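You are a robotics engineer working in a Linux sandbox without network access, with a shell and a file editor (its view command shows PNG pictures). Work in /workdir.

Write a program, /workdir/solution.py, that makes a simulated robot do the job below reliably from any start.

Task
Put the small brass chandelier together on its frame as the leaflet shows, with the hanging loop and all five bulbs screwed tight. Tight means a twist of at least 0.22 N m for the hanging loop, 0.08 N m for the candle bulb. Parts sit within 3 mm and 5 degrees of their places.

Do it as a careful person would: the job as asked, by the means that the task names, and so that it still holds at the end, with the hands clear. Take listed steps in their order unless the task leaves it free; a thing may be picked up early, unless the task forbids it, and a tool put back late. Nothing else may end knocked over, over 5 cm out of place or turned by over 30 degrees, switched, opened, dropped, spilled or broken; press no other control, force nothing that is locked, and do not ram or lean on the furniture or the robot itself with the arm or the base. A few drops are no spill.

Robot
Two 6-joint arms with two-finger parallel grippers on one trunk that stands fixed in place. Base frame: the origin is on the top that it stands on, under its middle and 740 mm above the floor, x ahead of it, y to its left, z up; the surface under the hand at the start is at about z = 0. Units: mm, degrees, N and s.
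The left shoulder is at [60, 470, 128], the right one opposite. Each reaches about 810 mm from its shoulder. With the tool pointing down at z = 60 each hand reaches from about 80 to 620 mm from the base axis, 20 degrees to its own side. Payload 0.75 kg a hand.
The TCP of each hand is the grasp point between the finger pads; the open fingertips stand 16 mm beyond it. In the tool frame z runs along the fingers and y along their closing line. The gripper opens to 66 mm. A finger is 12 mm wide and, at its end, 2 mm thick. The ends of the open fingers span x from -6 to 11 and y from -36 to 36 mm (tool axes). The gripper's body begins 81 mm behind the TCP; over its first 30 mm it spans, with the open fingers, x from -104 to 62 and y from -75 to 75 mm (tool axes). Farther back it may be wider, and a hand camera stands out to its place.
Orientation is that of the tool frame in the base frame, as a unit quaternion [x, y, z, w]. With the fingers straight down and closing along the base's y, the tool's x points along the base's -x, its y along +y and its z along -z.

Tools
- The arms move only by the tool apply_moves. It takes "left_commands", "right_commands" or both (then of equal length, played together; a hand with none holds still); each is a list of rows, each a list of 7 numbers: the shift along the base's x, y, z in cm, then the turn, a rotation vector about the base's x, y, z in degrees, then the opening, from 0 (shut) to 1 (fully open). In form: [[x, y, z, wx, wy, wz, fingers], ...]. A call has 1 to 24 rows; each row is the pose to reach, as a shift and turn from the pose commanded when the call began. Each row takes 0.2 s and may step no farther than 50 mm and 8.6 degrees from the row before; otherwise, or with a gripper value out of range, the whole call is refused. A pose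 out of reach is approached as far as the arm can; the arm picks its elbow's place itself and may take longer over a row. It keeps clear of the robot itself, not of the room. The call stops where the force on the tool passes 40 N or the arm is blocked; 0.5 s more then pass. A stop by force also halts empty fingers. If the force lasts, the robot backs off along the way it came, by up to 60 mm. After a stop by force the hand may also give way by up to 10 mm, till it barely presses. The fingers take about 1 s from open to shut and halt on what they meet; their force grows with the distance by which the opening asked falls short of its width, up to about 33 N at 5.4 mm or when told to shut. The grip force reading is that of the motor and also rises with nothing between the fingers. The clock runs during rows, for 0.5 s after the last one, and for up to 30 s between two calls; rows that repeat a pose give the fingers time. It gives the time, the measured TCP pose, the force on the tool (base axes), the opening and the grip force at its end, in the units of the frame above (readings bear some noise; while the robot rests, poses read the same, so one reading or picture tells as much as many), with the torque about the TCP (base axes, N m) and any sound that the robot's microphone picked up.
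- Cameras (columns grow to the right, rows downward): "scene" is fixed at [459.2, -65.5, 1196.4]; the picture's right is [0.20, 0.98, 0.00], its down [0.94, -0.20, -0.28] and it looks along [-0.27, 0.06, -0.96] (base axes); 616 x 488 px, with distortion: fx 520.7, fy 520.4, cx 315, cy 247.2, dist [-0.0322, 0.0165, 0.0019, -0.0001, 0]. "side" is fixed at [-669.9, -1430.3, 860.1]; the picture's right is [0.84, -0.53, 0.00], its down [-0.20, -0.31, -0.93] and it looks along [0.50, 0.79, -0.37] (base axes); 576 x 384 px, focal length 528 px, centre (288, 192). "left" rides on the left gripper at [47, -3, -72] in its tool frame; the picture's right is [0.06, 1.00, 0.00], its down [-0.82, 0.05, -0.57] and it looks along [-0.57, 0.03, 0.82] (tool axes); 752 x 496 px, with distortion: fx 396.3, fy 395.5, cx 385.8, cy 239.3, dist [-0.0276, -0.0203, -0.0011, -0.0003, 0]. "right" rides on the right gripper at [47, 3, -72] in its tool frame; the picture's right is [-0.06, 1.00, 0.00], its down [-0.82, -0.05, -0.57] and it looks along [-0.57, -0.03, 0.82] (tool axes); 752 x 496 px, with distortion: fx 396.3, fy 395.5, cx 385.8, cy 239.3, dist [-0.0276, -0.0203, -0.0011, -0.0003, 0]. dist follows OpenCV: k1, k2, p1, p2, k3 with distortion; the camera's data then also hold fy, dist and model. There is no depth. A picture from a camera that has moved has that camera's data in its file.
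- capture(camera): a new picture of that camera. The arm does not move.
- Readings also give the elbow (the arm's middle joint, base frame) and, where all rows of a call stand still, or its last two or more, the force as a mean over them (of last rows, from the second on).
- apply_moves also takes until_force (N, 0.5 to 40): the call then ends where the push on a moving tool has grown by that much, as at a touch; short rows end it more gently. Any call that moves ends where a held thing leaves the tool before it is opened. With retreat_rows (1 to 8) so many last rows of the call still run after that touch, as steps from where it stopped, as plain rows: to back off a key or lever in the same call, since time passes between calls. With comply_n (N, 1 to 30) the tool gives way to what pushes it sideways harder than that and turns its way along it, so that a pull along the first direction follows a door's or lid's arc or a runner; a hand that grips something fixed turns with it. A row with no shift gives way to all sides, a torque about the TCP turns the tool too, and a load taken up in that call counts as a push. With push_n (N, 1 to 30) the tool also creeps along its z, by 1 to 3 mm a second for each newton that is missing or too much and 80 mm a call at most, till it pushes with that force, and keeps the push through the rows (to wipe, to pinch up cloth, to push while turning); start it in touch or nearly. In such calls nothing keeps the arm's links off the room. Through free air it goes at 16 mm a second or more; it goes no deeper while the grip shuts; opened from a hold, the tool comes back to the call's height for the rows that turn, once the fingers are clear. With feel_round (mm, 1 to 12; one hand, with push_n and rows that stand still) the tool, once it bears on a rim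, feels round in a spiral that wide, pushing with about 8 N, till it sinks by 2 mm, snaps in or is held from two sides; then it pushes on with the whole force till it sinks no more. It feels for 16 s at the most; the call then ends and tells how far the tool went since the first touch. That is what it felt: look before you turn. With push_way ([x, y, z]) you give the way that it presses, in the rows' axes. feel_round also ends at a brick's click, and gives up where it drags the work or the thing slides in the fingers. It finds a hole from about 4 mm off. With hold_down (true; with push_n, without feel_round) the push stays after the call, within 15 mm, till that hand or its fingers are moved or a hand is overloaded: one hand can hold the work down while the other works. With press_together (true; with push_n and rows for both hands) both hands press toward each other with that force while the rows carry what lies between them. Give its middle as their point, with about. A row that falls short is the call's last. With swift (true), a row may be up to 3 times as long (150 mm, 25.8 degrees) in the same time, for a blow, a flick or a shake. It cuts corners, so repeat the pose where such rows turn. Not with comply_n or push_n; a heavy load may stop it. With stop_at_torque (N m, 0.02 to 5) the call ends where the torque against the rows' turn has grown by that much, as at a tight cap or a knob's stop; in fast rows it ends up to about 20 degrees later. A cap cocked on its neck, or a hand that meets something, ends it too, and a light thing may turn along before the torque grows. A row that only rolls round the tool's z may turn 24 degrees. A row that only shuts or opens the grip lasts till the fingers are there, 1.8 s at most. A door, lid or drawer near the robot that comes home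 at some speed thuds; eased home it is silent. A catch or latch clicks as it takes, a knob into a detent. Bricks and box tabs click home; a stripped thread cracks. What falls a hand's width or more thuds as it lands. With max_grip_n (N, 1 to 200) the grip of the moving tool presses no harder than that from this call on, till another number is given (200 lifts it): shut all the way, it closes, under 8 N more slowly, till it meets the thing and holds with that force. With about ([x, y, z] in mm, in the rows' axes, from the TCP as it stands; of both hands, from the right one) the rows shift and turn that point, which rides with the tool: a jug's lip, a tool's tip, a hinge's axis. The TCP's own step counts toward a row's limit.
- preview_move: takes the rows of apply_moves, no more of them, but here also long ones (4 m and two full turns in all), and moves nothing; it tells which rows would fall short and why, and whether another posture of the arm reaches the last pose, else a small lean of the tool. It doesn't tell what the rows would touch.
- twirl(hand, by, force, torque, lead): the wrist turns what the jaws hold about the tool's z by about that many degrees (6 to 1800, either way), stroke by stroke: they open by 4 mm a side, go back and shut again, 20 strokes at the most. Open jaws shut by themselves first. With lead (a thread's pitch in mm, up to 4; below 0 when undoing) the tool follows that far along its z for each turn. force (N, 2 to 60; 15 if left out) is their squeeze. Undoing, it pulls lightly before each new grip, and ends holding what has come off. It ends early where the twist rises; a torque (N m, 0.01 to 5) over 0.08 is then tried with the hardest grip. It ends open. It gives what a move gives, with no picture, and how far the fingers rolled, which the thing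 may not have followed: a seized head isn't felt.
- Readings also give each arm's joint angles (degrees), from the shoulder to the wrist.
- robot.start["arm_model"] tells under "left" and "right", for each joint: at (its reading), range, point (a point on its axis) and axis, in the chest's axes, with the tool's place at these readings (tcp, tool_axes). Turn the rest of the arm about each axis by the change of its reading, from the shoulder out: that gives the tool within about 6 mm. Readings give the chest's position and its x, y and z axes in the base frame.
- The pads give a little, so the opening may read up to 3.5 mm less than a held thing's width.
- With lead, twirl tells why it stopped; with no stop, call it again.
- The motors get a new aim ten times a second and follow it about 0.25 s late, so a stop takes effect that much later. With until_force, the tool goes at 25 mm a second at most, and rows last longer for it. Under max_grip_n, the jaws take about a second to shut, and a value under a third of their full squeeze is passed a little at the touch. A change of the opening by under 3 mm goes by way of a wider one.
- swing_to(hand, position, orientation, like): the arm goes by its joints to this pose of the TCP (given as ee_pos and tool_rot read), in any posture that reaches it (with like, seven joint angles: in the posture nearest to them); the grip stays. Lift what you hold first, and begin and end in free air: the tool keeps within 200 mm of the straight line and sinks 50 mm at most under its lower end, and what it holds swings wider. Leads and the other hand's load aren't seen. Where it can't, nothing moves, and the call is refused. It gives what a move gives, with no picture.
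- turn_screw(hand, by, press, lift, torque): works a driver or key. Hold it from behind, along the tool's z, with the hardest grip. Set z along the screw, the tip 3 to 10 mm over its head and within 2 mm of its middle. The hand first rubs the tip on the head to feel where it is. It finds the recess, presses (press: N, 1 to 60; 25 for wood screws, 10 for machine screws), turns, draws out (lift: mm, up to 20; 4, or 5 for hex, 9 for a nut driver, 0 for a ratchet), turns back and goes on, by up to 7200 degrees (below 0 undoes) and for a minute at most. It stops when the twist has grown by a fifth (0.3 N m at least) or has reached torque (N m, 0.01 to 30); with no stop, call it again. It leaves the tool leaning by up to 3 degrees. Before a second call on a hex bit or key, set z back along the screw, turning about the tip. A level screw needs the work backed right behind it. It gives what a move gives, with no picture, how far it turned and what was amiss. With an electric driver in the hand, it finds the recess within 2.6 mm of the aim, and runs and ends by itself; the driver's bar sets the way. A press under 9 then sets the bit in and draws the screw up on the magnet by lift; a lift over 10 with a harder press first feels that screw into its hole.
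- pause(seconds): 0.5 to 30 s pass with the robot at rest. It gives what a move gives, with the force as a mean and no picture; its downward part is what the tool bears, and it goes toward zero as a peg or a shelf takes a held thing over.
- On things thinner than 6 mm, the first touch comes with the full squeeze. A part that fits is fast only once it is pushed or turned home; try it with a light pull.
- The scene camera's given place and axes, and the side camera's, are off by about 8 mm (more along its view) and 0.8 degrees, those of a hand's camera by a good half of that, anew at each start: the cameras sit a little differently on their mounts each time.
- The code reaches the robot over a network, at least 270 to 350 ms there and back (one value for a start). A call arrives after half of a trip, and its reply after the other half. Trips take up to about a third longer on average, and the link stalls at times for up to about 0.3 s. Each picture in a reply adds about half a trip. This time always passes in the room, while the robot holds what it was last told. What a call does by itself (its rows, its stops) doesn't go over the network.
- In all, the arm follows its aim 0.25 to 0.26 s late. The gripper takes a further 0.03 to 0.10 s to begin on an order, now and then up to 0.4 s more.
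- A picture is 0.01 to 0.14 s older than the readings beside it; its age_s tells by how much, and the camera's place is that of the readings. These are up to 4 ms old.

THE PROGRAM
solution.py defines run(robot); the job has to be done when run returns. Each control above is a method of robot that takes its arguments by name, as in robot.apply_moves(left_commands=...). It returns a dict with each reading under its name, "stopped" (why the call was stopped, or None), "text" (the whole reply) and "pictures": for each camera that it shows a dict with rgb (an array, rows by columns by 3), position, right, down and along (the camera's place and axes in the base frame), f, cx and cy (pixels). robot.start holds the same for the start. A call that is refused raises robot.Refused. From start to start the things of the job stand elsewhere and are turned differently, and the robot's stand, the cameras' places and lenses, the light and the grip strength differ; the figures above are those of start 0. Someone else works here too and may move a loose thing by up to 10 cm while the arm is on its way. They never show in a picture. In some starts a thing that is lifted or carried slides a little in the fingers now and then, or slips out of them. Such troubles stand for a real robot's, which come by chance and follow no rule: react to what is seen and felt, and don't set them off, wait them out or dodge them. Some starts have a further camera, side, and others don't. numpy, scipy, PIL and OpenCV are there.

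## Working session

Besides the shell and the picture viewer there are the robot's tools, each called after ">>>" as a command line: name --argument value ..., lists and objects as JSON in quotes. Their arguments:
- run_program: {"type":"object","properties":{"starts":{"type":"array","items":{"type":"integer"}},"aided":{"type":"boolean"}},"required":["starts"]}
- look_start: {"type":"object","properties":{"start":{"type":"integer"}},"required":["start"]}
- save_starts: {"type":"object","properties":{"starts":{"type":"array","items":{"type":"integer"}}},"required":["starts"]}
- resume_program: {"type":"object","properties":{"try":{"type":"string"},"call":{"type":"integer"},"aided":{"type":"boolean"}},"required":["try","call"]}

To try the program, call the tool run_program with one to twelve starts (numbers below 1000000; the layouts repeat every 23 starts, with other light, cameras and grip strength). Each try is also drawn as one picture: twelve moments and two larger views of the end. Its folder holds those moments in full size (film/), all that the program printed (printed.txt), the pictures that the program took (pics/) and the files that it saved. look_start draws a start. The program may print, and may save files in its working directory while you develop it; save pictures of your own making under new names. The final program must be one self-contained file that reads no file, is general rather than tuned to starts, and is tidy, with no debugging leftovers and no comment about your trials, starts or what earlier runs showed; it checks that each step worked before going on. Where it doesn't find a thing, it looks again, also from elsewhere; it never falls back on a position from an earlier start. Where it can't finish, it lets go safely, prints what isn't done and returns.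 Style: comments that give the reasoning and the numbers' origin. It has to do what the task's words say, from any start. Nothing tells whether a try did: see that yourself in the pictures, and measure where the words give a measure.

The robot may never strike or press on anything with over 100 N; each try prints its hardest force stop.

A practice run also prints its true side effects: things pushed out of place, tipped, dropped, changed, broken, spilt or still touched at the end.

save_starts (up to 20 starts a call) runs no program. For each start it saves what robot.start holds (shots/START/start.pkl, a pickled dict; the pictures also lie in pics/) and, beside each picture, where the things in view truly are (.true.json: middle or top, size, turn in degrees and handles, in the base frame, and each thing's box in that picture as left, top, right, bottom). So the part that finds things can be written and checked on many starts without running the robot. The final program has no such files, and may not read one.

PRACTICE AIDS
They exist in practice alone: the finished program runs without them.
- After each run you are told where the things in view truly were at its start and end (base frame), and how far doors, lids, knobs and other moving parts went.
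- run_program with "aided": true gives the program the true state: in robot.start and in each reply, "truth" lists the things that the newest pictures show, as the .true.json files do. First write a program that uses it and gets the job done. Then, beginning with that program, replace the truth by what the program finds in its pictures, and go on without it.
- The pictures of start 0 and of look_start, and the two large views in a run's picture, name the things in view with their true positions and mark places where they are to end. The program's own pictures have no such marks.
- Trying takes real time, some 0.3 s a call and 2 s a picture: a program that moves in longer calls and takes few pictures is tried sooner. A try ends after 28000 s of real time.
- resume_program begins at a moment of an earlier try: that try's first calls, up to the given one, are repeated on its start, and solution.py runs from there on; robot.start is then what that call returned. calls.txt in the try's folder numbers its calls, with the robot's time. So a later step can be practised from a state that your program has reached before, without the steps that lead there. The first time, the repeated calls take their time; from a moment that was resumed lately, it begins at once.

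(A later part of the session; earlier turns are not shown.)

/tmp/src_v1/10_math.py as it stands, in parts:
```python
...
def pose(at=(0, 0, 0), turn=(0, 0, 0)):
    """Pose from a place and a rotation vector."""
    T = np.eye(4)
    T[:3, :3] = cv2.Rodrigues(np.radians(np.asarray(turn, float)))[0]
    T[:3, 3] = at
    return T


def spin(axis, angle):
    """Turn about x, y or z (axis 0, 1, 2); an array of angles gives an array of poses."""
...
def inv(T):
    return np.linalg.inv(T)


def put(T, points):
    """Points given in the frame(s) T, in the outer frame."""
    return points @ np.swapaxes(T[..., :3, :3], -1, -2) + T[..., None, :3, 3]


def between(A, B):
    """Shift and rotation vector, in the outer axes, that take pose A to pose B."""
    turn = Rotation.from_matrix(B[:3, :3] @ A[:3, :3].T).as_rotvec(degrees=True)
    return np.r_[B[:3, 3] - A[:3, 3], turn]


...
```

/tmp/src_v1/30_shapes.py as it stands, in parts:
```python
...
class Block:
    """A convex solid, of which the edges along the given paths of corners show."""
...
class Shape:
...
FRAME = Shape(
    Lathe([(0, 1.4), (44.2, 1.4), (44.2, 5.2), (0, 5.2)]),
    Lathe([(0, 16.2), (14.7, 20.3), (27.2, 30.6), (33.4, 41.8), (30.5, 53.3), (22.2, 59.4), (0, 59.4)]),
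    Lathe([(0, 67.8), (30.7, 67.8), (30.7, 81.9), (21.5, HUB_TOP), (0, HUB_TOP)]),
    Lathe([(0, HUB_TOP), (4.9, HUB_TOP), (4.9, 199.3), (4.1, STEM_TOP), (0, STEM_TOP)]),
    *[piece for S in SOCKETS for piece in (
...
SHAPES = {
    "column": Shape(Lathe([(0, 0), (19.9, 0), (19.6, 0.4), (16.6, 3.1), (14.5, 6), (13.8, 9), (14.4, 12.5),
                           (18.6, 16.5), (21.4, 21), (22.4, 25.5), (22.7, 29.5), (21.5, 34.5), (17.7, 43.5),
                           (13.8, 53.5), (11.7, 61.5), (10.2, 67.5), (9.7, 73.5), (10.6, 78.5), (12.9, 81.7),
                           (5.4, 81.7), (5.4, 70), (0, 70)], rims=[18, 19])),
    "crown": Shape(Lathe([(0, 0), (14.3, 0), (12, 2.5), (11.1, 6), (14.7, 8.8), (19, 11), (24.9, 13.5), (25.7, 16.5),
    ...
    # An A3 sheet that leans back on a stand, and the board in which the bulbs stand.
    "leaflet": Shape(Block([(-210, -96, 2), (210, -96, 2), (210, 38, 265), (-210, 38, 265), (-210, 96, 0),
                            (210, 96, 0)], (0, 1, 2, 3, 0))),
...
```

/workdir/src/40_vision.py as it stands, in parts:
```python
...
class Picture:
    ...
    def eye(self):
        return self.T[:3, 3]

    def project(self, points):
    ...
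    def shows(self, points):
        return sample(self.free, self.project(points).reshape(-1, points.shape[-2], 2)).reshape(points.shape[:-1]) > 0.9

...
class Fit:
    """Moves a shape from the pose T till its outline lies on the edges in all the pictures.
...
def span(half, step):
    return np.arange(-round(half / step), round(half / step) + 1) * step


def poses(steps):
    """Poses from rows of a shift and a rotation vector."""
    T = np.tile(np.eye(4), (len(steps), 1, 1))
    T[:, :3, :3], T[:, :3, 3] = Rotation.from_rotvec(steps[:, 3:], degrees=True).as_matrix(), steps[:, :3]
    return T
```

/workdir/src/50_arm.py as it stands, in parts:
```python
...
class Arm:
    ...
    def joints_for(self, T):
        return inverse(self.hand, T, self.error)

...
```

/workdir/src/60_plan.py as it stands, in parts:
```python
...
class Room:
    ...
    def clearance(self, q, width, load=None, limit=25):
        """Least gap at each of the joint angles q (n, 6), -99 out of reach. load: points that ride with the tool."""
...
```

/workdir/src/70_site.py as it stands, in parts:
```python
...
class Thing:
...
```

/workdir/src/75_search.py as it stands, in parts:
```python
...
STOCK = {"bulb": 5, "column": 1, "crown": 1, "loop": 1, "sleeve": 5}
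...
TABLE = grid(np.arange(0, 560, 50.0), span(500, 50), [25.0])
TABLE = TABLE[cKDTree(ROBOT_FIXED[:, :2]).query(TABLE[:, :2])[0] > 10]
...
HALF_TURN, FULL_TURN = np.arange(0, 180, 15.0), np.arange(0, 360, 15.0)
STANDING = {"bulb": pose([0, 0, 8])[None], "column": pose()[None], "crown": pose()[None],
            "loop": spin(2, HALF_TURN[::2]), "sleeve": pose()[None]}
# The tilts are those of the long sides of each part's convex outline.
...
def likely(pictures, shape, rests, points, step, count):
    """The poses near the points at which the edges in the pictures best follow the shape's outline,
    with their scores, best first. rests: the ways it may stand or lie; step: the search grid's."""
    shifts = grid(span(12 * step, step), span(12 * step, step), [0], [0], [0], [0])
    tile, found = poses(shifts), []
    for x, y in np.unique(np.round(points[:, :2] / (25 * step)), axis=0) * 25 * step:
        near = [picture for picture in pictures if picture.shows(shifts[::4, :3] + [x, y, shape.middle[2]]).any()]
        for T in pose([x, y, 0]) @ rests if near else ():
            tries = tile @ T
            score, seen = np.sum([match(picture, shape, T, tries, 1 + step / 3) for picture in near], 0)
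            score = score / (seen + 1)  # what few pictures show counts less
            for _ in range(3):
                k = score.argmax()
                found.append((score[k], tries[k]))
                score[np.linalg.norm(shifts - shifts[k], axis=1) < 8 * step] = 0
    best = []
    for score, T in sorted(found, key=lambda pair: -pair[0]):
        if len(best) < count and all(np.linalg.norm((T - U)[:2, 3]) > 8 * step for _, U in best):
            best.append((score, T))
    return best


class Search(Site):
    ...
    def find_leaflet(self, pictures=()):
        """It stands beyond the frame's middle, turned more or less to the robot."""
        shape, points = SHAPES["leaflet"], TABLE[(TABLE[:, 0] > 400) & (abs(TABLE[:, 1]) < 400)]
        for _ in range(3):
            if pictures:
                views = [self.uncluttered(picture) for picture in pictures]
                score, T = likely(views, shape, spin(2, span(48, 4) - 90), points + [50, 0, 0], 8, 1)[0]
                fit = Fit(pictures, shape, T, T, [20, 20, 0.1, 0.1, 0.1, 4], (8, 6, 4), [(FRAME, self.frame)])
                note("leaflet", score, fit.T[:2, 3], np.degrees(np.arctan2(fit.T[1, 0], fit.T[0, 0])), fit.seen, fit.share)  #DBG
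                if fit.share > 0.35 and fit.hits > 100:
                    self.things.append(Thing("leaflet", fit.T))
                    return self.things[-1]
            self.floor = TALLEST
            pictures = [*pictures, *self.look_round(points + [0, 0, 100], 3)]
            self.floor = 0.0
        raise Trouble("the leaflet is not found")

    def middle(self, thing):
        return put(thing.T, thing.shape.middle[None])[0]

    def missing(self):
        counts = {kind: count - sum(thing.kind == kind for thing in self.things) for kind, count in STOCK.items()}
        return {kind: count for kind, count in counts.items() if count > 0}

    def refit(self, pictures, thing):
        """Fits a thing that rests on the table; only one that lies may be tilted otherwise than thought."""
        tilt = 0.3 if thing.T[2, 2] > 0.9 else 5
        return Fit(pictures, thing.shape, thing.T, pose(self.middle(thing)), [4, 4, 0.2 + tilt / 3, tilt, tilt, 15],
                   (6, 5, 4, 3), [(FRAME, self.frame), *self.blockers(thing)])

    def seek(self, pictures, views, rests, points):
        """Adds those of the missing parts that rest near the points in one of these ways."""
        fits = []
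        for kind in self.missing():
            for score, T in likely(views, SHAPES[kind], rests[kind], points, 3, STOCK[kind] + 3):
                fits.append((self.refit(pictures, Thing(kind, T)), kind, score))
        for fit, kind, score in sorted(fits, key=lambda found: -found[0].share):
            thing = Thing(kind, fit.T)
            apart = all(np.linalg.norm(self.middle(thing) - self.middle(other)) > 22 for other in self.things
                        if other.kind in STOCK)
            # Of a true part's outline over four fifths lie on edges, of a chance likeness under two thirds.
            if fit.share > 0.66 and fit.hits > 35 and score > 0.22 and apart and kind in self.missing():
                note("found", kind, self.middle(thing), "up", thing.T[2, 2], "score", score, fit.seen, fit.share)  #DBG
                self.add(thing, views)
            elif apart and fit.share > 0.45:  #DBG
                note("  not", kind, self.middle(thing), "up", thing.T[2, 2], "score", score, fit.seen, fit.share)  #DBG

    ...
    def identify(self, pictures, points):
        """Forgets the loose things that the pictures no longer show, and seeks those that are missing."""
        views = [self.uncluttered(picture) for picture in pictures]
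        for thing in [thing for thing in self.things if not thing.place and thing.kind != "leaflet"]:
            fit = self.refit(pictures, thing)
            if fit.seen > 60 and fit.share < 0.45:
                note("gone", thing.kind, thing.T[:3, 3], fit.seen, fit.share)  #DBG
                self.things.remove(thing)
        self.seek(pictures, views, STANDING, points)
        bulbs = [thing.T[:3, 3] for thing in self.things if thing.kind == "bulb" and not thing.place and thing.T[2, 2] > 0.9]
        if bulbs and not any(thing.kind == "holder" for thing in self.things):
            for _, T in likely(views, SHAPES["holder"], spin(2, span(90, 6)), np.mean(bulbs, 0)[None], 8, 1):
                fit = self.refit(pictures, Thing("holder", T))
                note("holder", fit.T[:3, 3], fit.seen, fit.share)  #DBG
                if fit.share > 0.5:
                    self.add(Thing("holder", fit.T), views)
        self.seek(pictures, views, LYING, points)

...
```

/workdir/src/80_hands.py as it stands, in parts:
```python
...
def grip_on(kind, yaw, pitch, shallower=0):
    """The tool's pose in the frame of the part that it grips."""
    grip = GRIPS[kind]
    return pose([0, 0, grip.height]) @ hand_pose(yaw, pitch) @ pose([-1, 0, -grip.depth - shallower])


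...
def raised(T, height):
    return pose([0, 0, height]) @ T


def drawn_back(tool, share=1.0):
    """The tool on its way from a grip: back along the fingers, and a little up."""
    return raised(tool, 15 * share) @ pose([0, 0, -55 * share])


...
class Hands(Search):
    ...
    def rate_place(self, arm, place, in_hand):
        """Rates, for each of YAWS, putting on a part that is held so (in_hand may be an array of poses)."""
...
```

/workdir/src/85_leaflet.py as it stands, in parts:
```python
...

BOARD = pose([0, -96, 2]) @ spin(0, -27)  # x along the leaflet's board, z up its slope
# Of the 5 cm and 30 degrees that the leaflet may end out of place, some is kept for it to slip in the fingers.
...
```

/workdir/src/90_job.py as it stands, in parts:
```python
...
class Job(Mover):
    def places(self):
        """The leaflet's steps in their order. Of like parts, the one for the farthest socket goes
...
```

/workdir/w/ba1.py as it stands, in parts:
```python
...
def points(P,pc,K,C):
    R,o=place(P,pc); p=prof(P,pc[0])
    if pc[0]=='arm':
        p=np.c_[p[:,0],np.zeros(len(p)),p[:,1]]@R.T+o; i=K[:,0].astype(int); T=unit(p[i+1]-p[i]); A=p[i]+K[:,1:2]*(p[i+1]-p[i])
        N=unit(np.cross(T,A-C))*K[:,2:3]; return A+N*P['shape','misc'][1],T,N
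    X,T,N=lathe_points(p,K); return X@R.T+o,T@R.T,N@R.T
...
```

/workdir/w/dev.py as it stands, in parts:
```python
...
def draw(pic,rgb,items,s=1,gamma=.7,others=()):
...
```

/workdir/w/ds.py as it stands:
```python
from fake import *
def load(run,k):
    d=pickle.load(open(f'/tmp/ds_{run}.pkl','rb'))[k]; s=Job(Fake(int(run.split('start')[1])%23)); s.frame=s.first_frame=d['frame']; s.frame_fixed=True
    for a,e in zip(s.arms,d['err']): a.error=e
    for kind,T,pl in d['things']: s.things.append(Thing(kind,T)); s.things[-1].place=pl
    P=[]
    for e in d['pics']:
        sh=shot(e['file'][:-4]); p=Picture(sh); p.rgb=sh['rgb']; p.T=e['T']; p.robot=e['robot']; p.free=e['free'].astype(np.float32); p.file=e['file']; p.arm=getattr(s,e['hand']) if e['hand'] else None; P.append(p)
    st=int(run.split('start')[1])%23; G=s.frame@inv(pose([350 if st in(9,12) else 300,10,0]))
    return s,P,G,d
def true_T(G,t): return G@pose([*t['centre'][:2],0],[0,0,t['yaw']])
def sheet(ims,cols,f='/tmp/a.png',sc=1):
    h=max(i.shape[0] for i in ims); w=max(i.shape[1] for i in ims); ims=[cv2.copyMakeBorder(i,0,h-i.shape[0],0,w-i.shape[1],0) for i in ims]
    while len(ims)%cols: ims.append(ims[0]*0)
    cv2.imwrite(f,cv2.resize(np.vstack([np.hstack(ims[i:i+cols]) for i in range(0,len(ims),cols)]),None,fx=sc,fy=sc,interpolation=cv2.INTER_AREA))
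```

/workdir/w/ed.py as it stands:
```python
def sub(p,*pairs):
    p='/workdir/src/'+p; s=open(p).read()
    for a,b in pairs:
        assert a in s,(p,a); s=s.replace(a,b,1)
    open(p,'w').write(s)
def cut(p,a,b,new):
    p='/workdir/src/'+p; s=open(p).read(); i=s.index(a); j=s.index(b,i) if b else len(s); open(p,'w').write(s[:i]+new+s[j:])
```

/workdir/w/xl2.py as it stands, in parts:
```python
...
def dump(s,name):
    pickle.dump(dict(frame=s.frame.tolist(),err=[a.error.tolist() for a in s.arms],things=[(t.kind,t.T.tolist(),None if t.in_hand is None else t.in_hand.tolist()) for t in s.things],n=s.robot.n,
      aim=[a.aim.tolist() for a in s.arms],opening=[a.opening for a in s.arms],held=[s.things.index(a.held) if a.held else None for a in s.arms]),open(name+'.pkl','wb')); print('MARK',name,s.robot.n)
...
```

View /tmp/a.png

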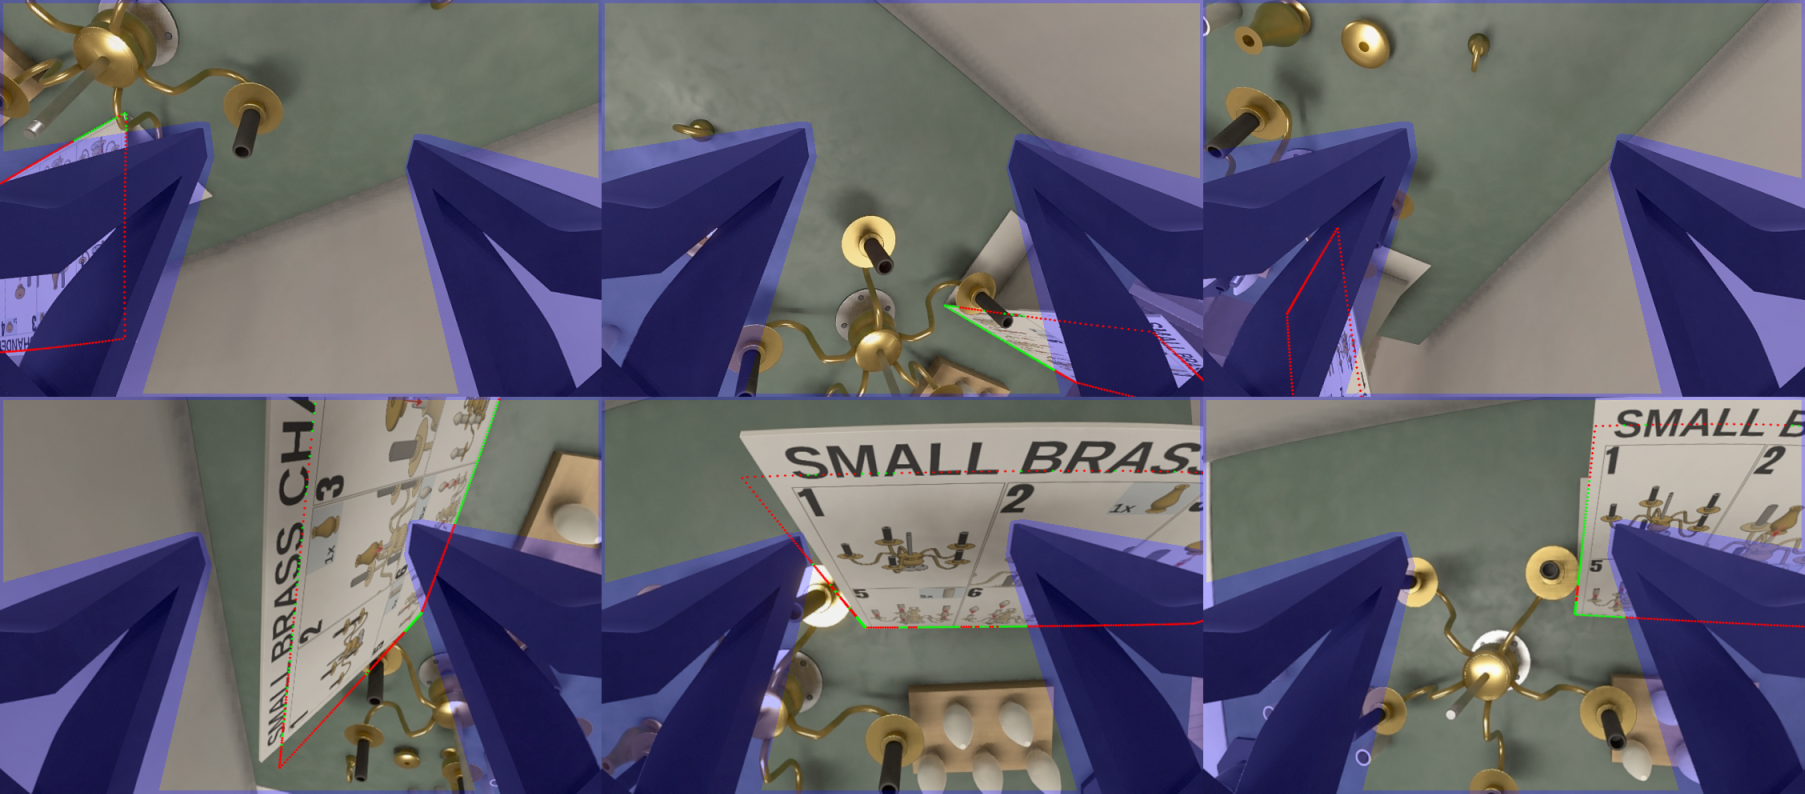

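```bash
cd /workdir; export OMP_NUM_THREADS=1; cat > /tmp/t16.py <<'E'
import sys; sys.path.insert(0,'/workdir/w')
from ds import *
D=[]
for run,k,T0 in (('029_start7',2,(436,-320,-96)),('029_start7',0,(436,-280,-78)),('029_start1',0,(541,-263,-92)),('029_start2',0,(526,-257,-96)),('029_start15',0,(457,-236,-77))):
    s,P,G,d=load(run,k); D.append((s,P,G@pose([*T0[:2],0],[0,0,T0[2]])))
for yt in (50,54,57,60,63):
  for zt in (262,265):
    sh=Shape(Block([(-210, -96, 2), (210, -96, 2), (210, yt, zt), (-210, yt, zt), (-210, 96, 0),(210, 96, 0)], (0, 1, 2, 3, 0)))
    out=[]
    for s,P,T in D:
        f=Fit(P,sh,T,T,[20, 20, 0.1, 0.1, 0.1, 4], (8, 6, 4,3), [(FRAME, s.frame)]); out.append((round(f.share,2),between(T,f.T)[[0,1,5]].round(1).tolist()))
    print(yt,zt,out)
E
python3 /tmp/t16.py
```

```text
50 262 [(0.69, [-0.6, -0.1, 0.0]), (0.87, [-0.7, -0.1, -0.6]), (0.89, [0.3, -0.0, -0.1]), (0.91, [-0.5, -0.3, 0.2]), (0.84, [-0.8, -0.3, -0.1])]
50 265 [(0.6, [-0.7, -0.1, 0.0]), (0.82, [-0.7, -0.1, -0.6]), (0.92, [0.3, 0.1, -0.1]), (0.88, [-0.4, -0.6, 0.1]), (0.83, [-0.7, -0.4, -0.2])]
54 262 [(0.7, [-0.6, 0.3, 0.3]), (0.88, [-0.9, 0.1, -0.4]), (0.88, [0.2, -0.0, -0.0]), (0.81, [-0.2, 0.5, 0.5]), (0.83, [-0.8, 0.1, 0.0])]
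54 265 [(0.89, [-0.4, 0.2, 0.2]), (0.97, [-0.7, 0.1, -0.5]), (0.88, [0.2, -0.1, -0.0]), (0.94, [-0.3, 0.2, 0.3]), (0.88, [-0.8, -0.1, -0.0])]
57 262 [(0.79, [-0.4, 0.6, 0.3]), (0.87, [-0.8, 0.3, -0.3]), (0.8, [0.2, 0.1, -0.0]), (0.78, [-0.3, 0.8, 0.4]), (0.8, [-0.9, 0.2, -0.0])]
57 265 [(0.97, [-0.5, 0.6, 0.3]), (0.9, [-1.0, 0.2, -0.4]), (0.88, [0.2, 0.0, -0.0]), (0.81, [-0.3, 0.7, 0.4]), (0.83, [-0.9, 0.1, 0.0])]
60 262 [(0.55, [-0.6, 0.3, 0.2]), (0.8, [-1.2, 0.2, -0.3]), (0.79, [0.3, 0.1, -0.0]), (0.67, [-0.4, 0.2, 0.4]), (0.74, [-0.9, 0.2, 0.0])]
60 265 [(0.53, [-0.6, 0.5, 0.2]), (0.82, [-1.1, 0.2, -0.3]), (0.79, [0.2, 0.0, -0.0]), (0.65, [-0.3, 0.6, 0.4]), (0.75, [-0.9, 0.2, 0.0])]
63 262 [(0.51, [-0.6, 0.1, 0.2]), (0.63, [-0.9, 0.5, -0.3]), (0.78, [0.2, 0.0, -0.0]), (0.63, [-0.3, 0.1, 0.3]), (0.68, [-0.9, -0.0, 0.0])]
63 265 [(0.54, [-0.6, 0.3, 0.2]), (0.67, [-0.9, 0.4, -0.3]), (0.73, [0.2, 0.0, -0.0]), (0.65, [-0.3, 0.1, 0.4]), (0.7, [-0.9, 0.1, 0.0])]
```

```bash
cd /workdir; export OMP_NUM_THREADS=1; cat > /tmp/e1.py <<'E'
import sys; sys.path.insert(0,'/workdir/w')
from ed import *
sub('30_shapes.py',("(210, 38, 265), (-210, 38, 265)","(210, 55, 265), (-210, 55, 265)"))
sub('85_leaflet.py',("spin(0, -27)","spin(0, -30)"))
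sub('75_search.py',("fit.share > 0.35 and fit.hits > 100","fit.share > 0.65 and fit.hits > 150"))
E
python3 /tmp/e1.py; cat > /tmp/t17.py <<'E'
import sys; sys.path.insert(0,'/workdir/w')
from ds import *
def crops(s,P,shape,T,ims,r=45):
    for p in P:
        c=put(T,shape.middle[None]); 
        if not p.shows(c).all(): continue
        u=p.project(c)[0]; im=draw(p,p.rgb,[(shape,T)],s=3,others=[(FRAME,s.frame)]); im=cv2.copyMakeBorder(im,*[3*r]*4,0); x,y=(u*3).astype(int); ims.append(im[y:y+6*r,x:x+6*r])
ims=[]
s,P,G,d=load('029_start15',1)
T=G@pose([249,420,0],[0,0,-76]); f=s.refit(P,Thing('loop',T)); print(f.share,f.seen,between(T,f.T)); crops(s,P,SHAPES['loop'],f.T,ims)
for a in range(0,180,15):
    f=s.refit(P,Thing('loop',T@spin(2,a))); print(a,round(f.share,2),f.seen,between(T,f.T))
s,P,G,d=load('029_start2',1)
T=G@pose([324,270,0]); f=s.refit(P,Thing('sleeve',T)); print(f.share,f.seen,between(T,f.T)); crops(s,P,SHAPES['sleeve'],f.T,ims)
sheet(ims,6)
E
python3 /tmp/t17.py
```

```text
0.8803418803418803 234 [-0.3  -0.26 -0.13  0.01 -0.02  1.28]
0 0.88 234 [-0.3  -0.26 -0.13  0.01 -0.02  1.28]
15 0.65 233 [-0.3  -0.29 -0.05  0.01 -0.02 10.16]
30 0.56 232 [-0.25 -0.3  -0.    0.    0.01 29.22]
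45 0.49 231 [-0.27 -0.29  0.02 -0.01  0.01 41.93]
60 0.49 233 [-0.3  -0.31 -0.02 -0.    0.01 60.91]
75 0.49 236 [-0.33 -0.13  0.01 -0.02  0.02 74.57]
90 0.47 236 [-0.33 -0.28  0.   -0.01  0.   86.84]
105 0.49 238 [ -0.27  -0.33   0.    -0.    -0.01 108.62]
120 0.48 236 [ -0.26  -0.24  -0.01  -0.02   0.01 117.97]
135 0.51 240 [ -0.33  -0.25  -0.01  -0.04  -0.   135.47]
150 0.53 238 [ -0.15  -0.23   0.     0.02   0.02 152.6 ]
165 0.67 233 [ -0.14  -0.28  -0.03   0.05   0.01 172.94]
0.8416666666666667 360 [-0.18  0.11 -0.12  0.03 -0.03 -0.03]
```

View /tmp/a.png

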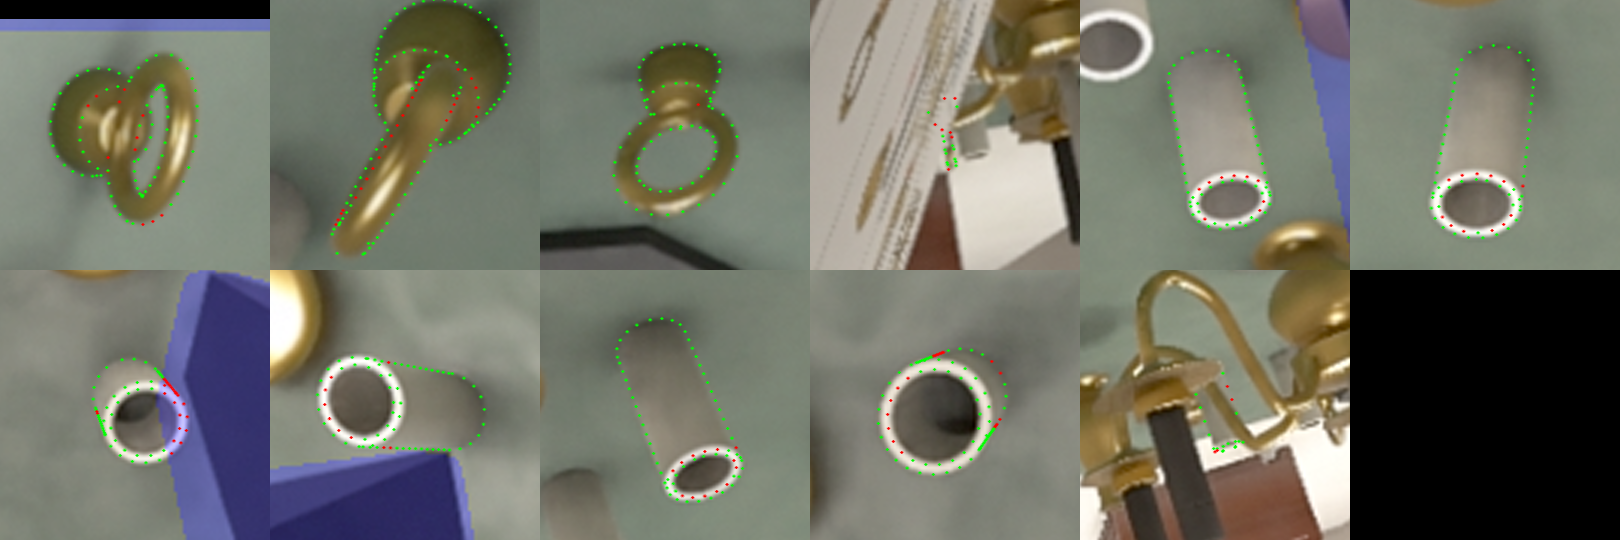

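```bash
cd /workdir; export OMP_NUM_THREADS=1; cat > /tmp/e1.py <<'E'
import sys; sys.path.insert(0,'/workdir/w')
from ed import *
sub('75_search.py',("""    tile, found = poses(shifts), []
    for x, y in np.unique(np.round(points[:, :2] / (25 * step)), axis=0) * 25 * step:
""","""    tile, found = poses(shifts), []
    for x, y in points[0, :2] + np.unique(np.round((points - points[0])[:, :2] / (25 * step)), axis=0) * 25 * step:
"""),
("""            for score, T in likely(views, SHAPES[kind], rests[kind], points, 3, STOCK[kind] + 3):
                fits.append((self.refit(pictures, Thing(kind, T)), kind, score))
""","""            shape = SHAPES[kind]
            for score, T in likely(views, shape, rests[kind], points, 3, STOCK[kind] + 3):
                if score > 0.15:
                    for score, T in likely(views, shape, rests[kind], put(T, shape.middle[None]), 1, 1):
                        fits.append((self.refit(pictures, Thing(kind, T)), kind, score))
"""),("spin(2, HALF_TURN[::2])","spin(2, HALF_TURN)"),("(6, 5, 4, 3), [(FRAME","(5, 4, 3, 3, 3), [(FRAME"),
("spin(2, span(90, 6)), np.mean(bulbs, 0)[None], 8, 1)","spin(2, span(90, 3)), np.mean(bulbs, 0)[None], 3, 1)"))
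E
python3 /tmp/e1.py; cat > /tmp/t18.py <<'E'
import sys; sys.path.insert(0,'/workdir/w')
from ds import *
import dev; dev.note=lambda *a,**k: print('  ',*[round(x,2) if isinstance(x,float) else x for x in a])
for run in sys.argv[1:]:
    s,P,G,d=load(run,1); t0=time.time(); s.identify(P,TABLE); print(run,s.missing(),time.time()-t0)
    pickle.dump([(t.kind,t.T) for t in s.things],open(f'/tmp/th_{run}.pkl','wb'))
E
python3 /tmp/t18.py 029_start15 029_start7 > /tmp/o1 & python3 /tmp/t18.py 029_start2 029_start1; wait; cat /tmp/o1
```

```text
   found crown [338.09 334.28  11.52] up 1.0 score 0.73 234 0.97
   found bulb [  99.01 -271.05   51.77] up 1.0 score 0.34 91 0.95
   found bulb [ 158.34 -227.13   51.75] up 1.0 score 0.47 144 0.94
   found column [424.76 219.54  40.57] up 1.0 score 0.58 352 0.94
   found loop [192.77 467.3   26.23] up 1.0 score 0.4 203 0.9
   found sleeve [259.43 296.19  28.61] up 1.0 score 0.55 306 0.85
   found bulb [  87.5  -205.94   51.82] up 1.0 score 0.37 111 0.85
   found sleeve [114.99 230.78  28.63] up 1.0 score 0.48 236 0.84
   found sleeve [191.16 272.16  28.64] up 1.0 score 0.46 225 0.84
   found bulb [ 147.4  -162.02   51.76] up 1.0 score 0.43 142 0.84
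   found sleeve [328.49 268.72  28.59] up 1.0 score 0.58 360 0.83
   found sleeve [128.79 279.47  28.61] up 1.0 score 0.49 272 0.79
   found bulb [  76.96 -140.57   51.78] up 1.0 score 0.31 132 0.76
   holder [ 120.75 -200.2    -0.43] 436 1.0
029_start2 {} 91.26730680465698
   found crown [455.15 317.47  11.47] up 1.0 score 0.72 238 0.98
   found bulb [ 314.18 -251.15   51.73] up 1.0 score 0.54 230 0.95
   found column [256.81 198.48  40.56] up 1.0 score 0.58 415 0.92
   found bulb [ 310.55 -185.18   51.78] up 1.0 score 0.5 271 0.92
   found sleeve [143.27 360.99  28.67] up 1.0 score 0.38 165 0.9
   found bulb [ 378.45 -214.58   51.74] up 1.0 score 0.48 288 0.9
   found sleeve [352.66 318.59  28.61] up 1.0 score 0.56 297 0.9
   found sleeve [356.36 230.64  28.59] up 1.0 score 0.57 400 0.89
   found sleeve [126.71 281.78  28.64] up 1.0 score 0.47 154 0.88
   found bulb [ 306.94 -119.24   51.8 ] up 1.0 score 0.45 199 0.86
   found bulb [ 374.81 -148.78   51.78] up 1.0 score 0.46 263 0.84
   found sleeve [112.96 168.43  28.65] up 1.0 score 0.54 200 0.83
   found loop [280.9  333.96  26.23] up 1.0 score 0.5 265 0.83
   holder [ 343.5  -183.52   -0.33] 694 0.94
029_start1 {} 91.00659275054932
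   found bulb [ 120.21 -292.7    51.85] up 1.0 score 0.44 108 0.97
   found crown [363.11 283.67  11.54] up 1.0 score 0.69 268 0.95
   found bulb [ 165.05 -234.32   51.82] up 1.0 score 0.52 256 0.91
   found column [253.23 200.14  40.46] up 1.0 score 0.61 514 0.91
   found loop [250.12 416.78  26.21] up 1.0 score 0.49 238 0.9
   found bulb [ 136.2  -175.01   51.81] up 1.0 score 0.41 173 0.89
   found sleeve [ 39.1  345.42  28.64] up 1.0 score 0.43 180 0.87
   found bulb [  91.42 -233.35   51.93] up 1.0 score 0.42 160 0.86
   found bulb [  62.62 -174.1    51.93] up 1.0 score 0.42 165 0.85
   found sleeve [ 77.1  207.36  28.66] up 1.0 score 0.51 238 0.85
   found sleeve [247.07 358.52  28.56] up 1.0 score 0.54 298 0.85
   found sleeve [305.32 130.42  28.62] up 1.0 score 0.52 421 0.84
   found sleeve [294.19 302.96  28.6 ] up 1.0 score 0.58 341 0.84
   holder [ 120.89 -219.18   -0.16] 560 0.91
029_start15 {} 83.97904181480408
   found crown [319.77 253.3   11.59] up 1.0 score 0.68 187 0.99
   found column [235.32 232.55  40.57] up 1.0 score 0.62 379 0.96
   found bulb [ 175.2  -295.21   51.82] up 1.0 score 0.49 111 0.95
   found loop [428.22 313.97  26.23] up 1.0 score 0.45 191 0.94
   found sleeve [171.23 208.35  28.61] up 1.0 score 0.54 259 0.93
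   found bulb [ 243.12 -266.34   51.77] up 1.0 score 0.52 243 0.93
   found sleeve [280.44 399.57  28.62] up 1.0 score 0.58 238 0.92
   found sleeve [228.91 368.87  28.59] up 1.0 score 0.57 257 0.91
   found bulb [ 247.22 -200.6    51.79] up 1.0 score 0.54 265 0.89
   found bulb [ 179.18 -229.26   51.7 ] up 1.0 score 0.51 198 0.89
   found sleeve [ 53.45 261.12  28.63] up 1.0 score 0.54 234 0.89
   found bulb [ 183.22 -163.36   51.67] up 1.0 score 0.51 237 0.88
   found sleeve [153.91 297.2   28.65] up 1.0 score 0.54 203 0.87
   holder [ 212.14 -231.42   -0.5 ] 582 0.99
029_start7 {} 82.46099758148193
```

```bash
cd /workdir; export OMP_NUM_THREADS=1; cat > /tmp/t19.py <<'E'
import sys; sys.path.insert(0,'/workdir/w')
from ds import *
run='029_start2'
s,P,G,d=load(run,1); s.things=[Thing(k,T) for k,T in pickle.load(open(f'/tmp/th_{run}.pkl','rb'))]; s.floor=0
print(s.left.error)
pl=s.places()[2]; th=[t for t in s.things if t.kind=='loop'][0]; arm=s.left
print(between(np.eye(4),th.T))
pitches=span(65,5.); placing=s.rate_place(arm,pl,inv(grip_on('loop',0,pitches))).max(1); print(placing.round())
room=s.room(arm,th)
for w in (46,24):
 for yaw in (-180,0,90,-90):
  for p in pitches[::2]:
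    tools=th.T@grip_on('loop',yaw,p); way=np.array([drawn_back(tools), drawn_back(tools, 0.5), tools, raised(tools, 25), raised(tools, 50)])
    q=arm.joints_for(way); c=room.clearance(q,w)
    if c.min()>-30: print(w,yaw,p,q[2].round(),c.round())
E
python3 /tmp/t19.py
```

```text
[ 3.3   1.61 -0.2  -0.26 -0.17  1.05  0.27 -0.17 -3.76 -1.09  3.53 -1.06  3.71 -5.43 -0.65 -0.25  0.04]
[192.74 467.32  -0.08   0.01   0.01  88.08]
[ 19.  19.  19.  21.  21.  20.  19.  17.  16.  15.  14. -99. -99. -99. -99. -99.  19.  22.  22.  22.  22.  22.  21.  21.  19.  19.  19.]
46 -180 -65.0 [-58.  14. 148.  36.  81.   7.] [-25. -11. -26. -18. -10.]
46 -180 -55.0 [-55.   5. 151.  35.  76.  12.] [-11. -12. -15. -11.  -7.]
46 -180 -45.0 [-51.  -4. 153.  34.  72.  18.] [ -2. -10. -18.  -7.  -2.]
46 -180 -35.0 [-45. -13. 155.  32.  67.  27.] [ -1.  -7. -11.  -8.  -4.]
46 -180 -25.0 [-37. -22. 157.  28.  63.  38.] [ -0.  -6. -11. -11. -11.]
46 -180 -15.0 [-25. -28. 158.  21.  58.  54.] [-12. -14. -15. -15. -15.]
46 -180 -5.0 [-11. -32. 159.  10.  55.  74.] [-16. -15. -15. -15. -15.]
46 -180 5.0 [  4. -32. 159.  -2.  55.  97.] [-15. -15. -15. -15. -16.]
46 -180 15.0 [ 18. -29. 158. -13.  58. 117.] [-13. -14. -16. -16. -15.]
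46 -180 25.0 [ 30. -22. 157. -20.  62. 134.] [ -1.  -7. -12. -12. -12.]
46 -180 35.0 [ 38. -14. 155. -24.  67. 145.] [ -1.  -7. -10.  -6.  -5.]
46 -180 45.0 [ 44.  -5. 153. -26.  72. 154.] [ -2.  -9. -14.  -8.  -2.]
46 -180 55.0 [ 49.   4. 151. -28.  76. 161.] [-14.  -8. -16.  -6.  -3.]
46 0 -55.0 [ 49.   5. 151. -28.  76. -19.] [-15. -10. -17. -10.  -6.]
46 0 -45.0 [ 45.  -5. 153. -26.  72. -26.] [ -2.  -9. -18.  -6.  -3.]
46 0 -35.0 [ 39. -14. 155. -24.  67. -34.] [ -1.  -7. -10.  -7.  -3.]
46 0 -25.0 [ 30. -22. 157. -20.  62. -46.] [  1.  -6. -10. -10. -10.]
46 0 -15.0 [ 19. -29. 158. -13.  58. -62.] [-11. -13. -14. -15. -15.]
46 0 -5.0 [  5. -32. 159.  -2.  55. -82.] [-16. -16. -16. -16. -15.]
46 0 5.0 [ -10.  -32.  159.   10.   55. -105.] [-14. -15. -14. -15. -15.]
46 0 15.0 [ -25.  -29.  158.   21.   58. -125.] [-14. -15. -16. -15. -15.]
46 0 25.0 [ -36.  -22.  157.   28.   63. -141.] [ -3.  -9. -13. -13. -12.]
46 0 35.0 [ -44.  -14.  155.   32.   67. -153.] [ -2.  -6. -10.  -7.  -7.]
46 0 45.0 [ -50.   -5.  153.   34.   72. -161.] [ -2. -10. -14. -10.  -2.]
46 0 55.0 [ -55.    5.  151.   35.   77. -168.] [ -3.  -8. -13.  -7.  -2.]
46 -90 -65.0 [ -3.  22. 129.   4.  94.  -4.] [ 12.  -7. -26.  -1.   2.]
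46 -90 -55.0 [ -3.  15. 133.   4.  88.  -4.] [25. 23. -1.  3.  3.]
46 -90 -45.0 [ -3.   7. 137.   4.  82.  -4.] [25. 22.  3.  4.  4.]
46 -90 -35.0 [ -3.  -1. 142.   4.  76.  -4.] [25. 20.  5.  5.  5.]
46 -90 -25.0 [ -3. -10. 146.   4.  69.  -4.] [25. 17.  6.  6.  6.]
46 -90 -15.0 [ -3. -18. 151.   4.  63.  -4.] [23. 14.  8.  8.  8.]
46 -90 -5.0 [ -3. -28. 156.   4.  57.  -4.] [15.  9. -1.  5.  9.]
46 -90 5.0 [ -3. -38. 162.   4.  52.  -4.] [ -9.  -6. -10.  -4.  -4.]
46 -90 15.0 [ -3. -49. 167.   4.  48.  -4.] [-12. -13. -13. -13. -11.]
24 -180 -65.0 [-58.  14. 148.  36.  81.   7.] [-25. -11. -26. -18.  -8.]
24 -180 -55.0 [-55.   5. 151.  35.  76.  12.] [-11. -12. -15. -10.  -5.]
24 -180 -45.0 [-51.  -4. 153.  34.  72.  18.] [  3.  -7. -18.  -9.  -4.]
24 -180 -35.0 [-45. -13. 155.  32.  67.  27.] [  2.  -6. -10.  -8.  -4.]
24 -180 -25.0 [-37. -22. 157.  28.  63.  38.] [ -0.  -6. -11. -11. -11.]
24 -180 -15.0 [-25. -28. 158.  21.  58.  54.] [-12. -14. -15. -15. -15.]
24 -180 -5.0 [-11. -32. 159.  10.  55.  74.] [-16. -15. -15. -15. -15.]
24 -180 5.0 [  4. -32. 159.  -2.  55.  97.] [-15. -15. -15. -15. -16.]
24 -180 15.0 [ 18. -29. 158. -13.  58. 117.] [-13. -14. -16. -16. -15.]
24 -180 25.0 [ 30. -22. 157. -20.  62. 134.] [ -1.  -7. -12. -12. -12.]
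24 -180 35.0 [ 38. -14. 155. -24.  67. 145.] [  3.  -6. -12.  -6.  -5.]
24 -180 45.0 [ 44.  -5. 153. -26.  72. 154.] [  3.  -5. -14.  -9.  -3.]
24 -180 55.0 [ 49.   4. 151. -28.  76. 161.] [-14.  -4. -16.  -9.  -3.]
24 0 -55.0 [ 49.   5. 151. -28.  76. -19.] [-15.  -6. -17. -10.  -5.]
24 0 -45.0 [ 45.  -5. 153. -26.  72. -26.] [  3.  -7. -18.  -9.  -2.]
24 0 -35.0 [ 39. -14. 155. -24.  67. -34.] [ 3. -5. -9. -8. -3.]
24 0 -25.0 [ 30. -22. 157. -20.  62. -46.] [  2.  -5. -10. -10. -10.]
24 0 -15.0 [ 19. -29. 158. -13.  58. -62.] [-11. -13. -14. -15. -15.]
24 0 -5.0 [  5. -32. 159.  -2.  55. -82.] [-16. -16. -16. -16. -15.]
24 0 5.0 [ -10.  -32.  159.   10.   55. -105.] [-14. -15. -14. -15. -15.]
24 0 15.0 [ -25.  -29.  158.   21.   58. -125.] [-14. -15. -16. -15. -15.]
24 0 25.0 [ -36.  -22.  157.   28.   63. -141.] [ -3.  -9. -13. -13. -12.]
24 0 35.0 [ -44.  -14.  155.   32.   67. -153.] [  2.  -7. -11.  -7.  -7.]
24 0 45.0 [ -50.   -5.  153.   34.   72. -161.] [  3.  -6. -14.  -9.  -4.]
24 0 55.0 [ -55.    5.  151.   35.   77. -168.] [  4.  -6. -13.  -8.  -4.]
24 -90 -65.0 [ -3.  22. 129.   4.  94.  -4.] [ 12.  -7. -26.  -1.   1.]
24 -90 -55.0 [ -3.  15. 133.   4.  88.  -4.] [25. 23. -1.  1.  1.]
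24 -90 -45.0 [ -3.   7. 137.   4.  82.  -4.] [25. 21.  2.  2.  2.]
24 -90 -35.0 [ -3.  -1. 142.   4.  76.  -4.] [25. 19.  3.  3.  3.]
24 -90 -25.0 [ -3. -10. 146.   4.  69.  -4.] [25. 16.  4.  4.  4.]
24 -90 -15.0 [ -3. -18. 151.   4.  63.  -4.] [22. 13.  6.  6.  6.]
24 -90 -5.0 [ -3. -28. 156.   4.  57.  -4.] [15.  7. -4.  3.  7.]
24 -90 5.0 [ -3. -38. 162.   4.  52.  -4.] [ -9.  -6. -10.  -4.  -4.]
24 -90 15.0 [ -3. -49. 167.   4.  48.  -4.] [-12. -13. -13. -13. -11.]
```

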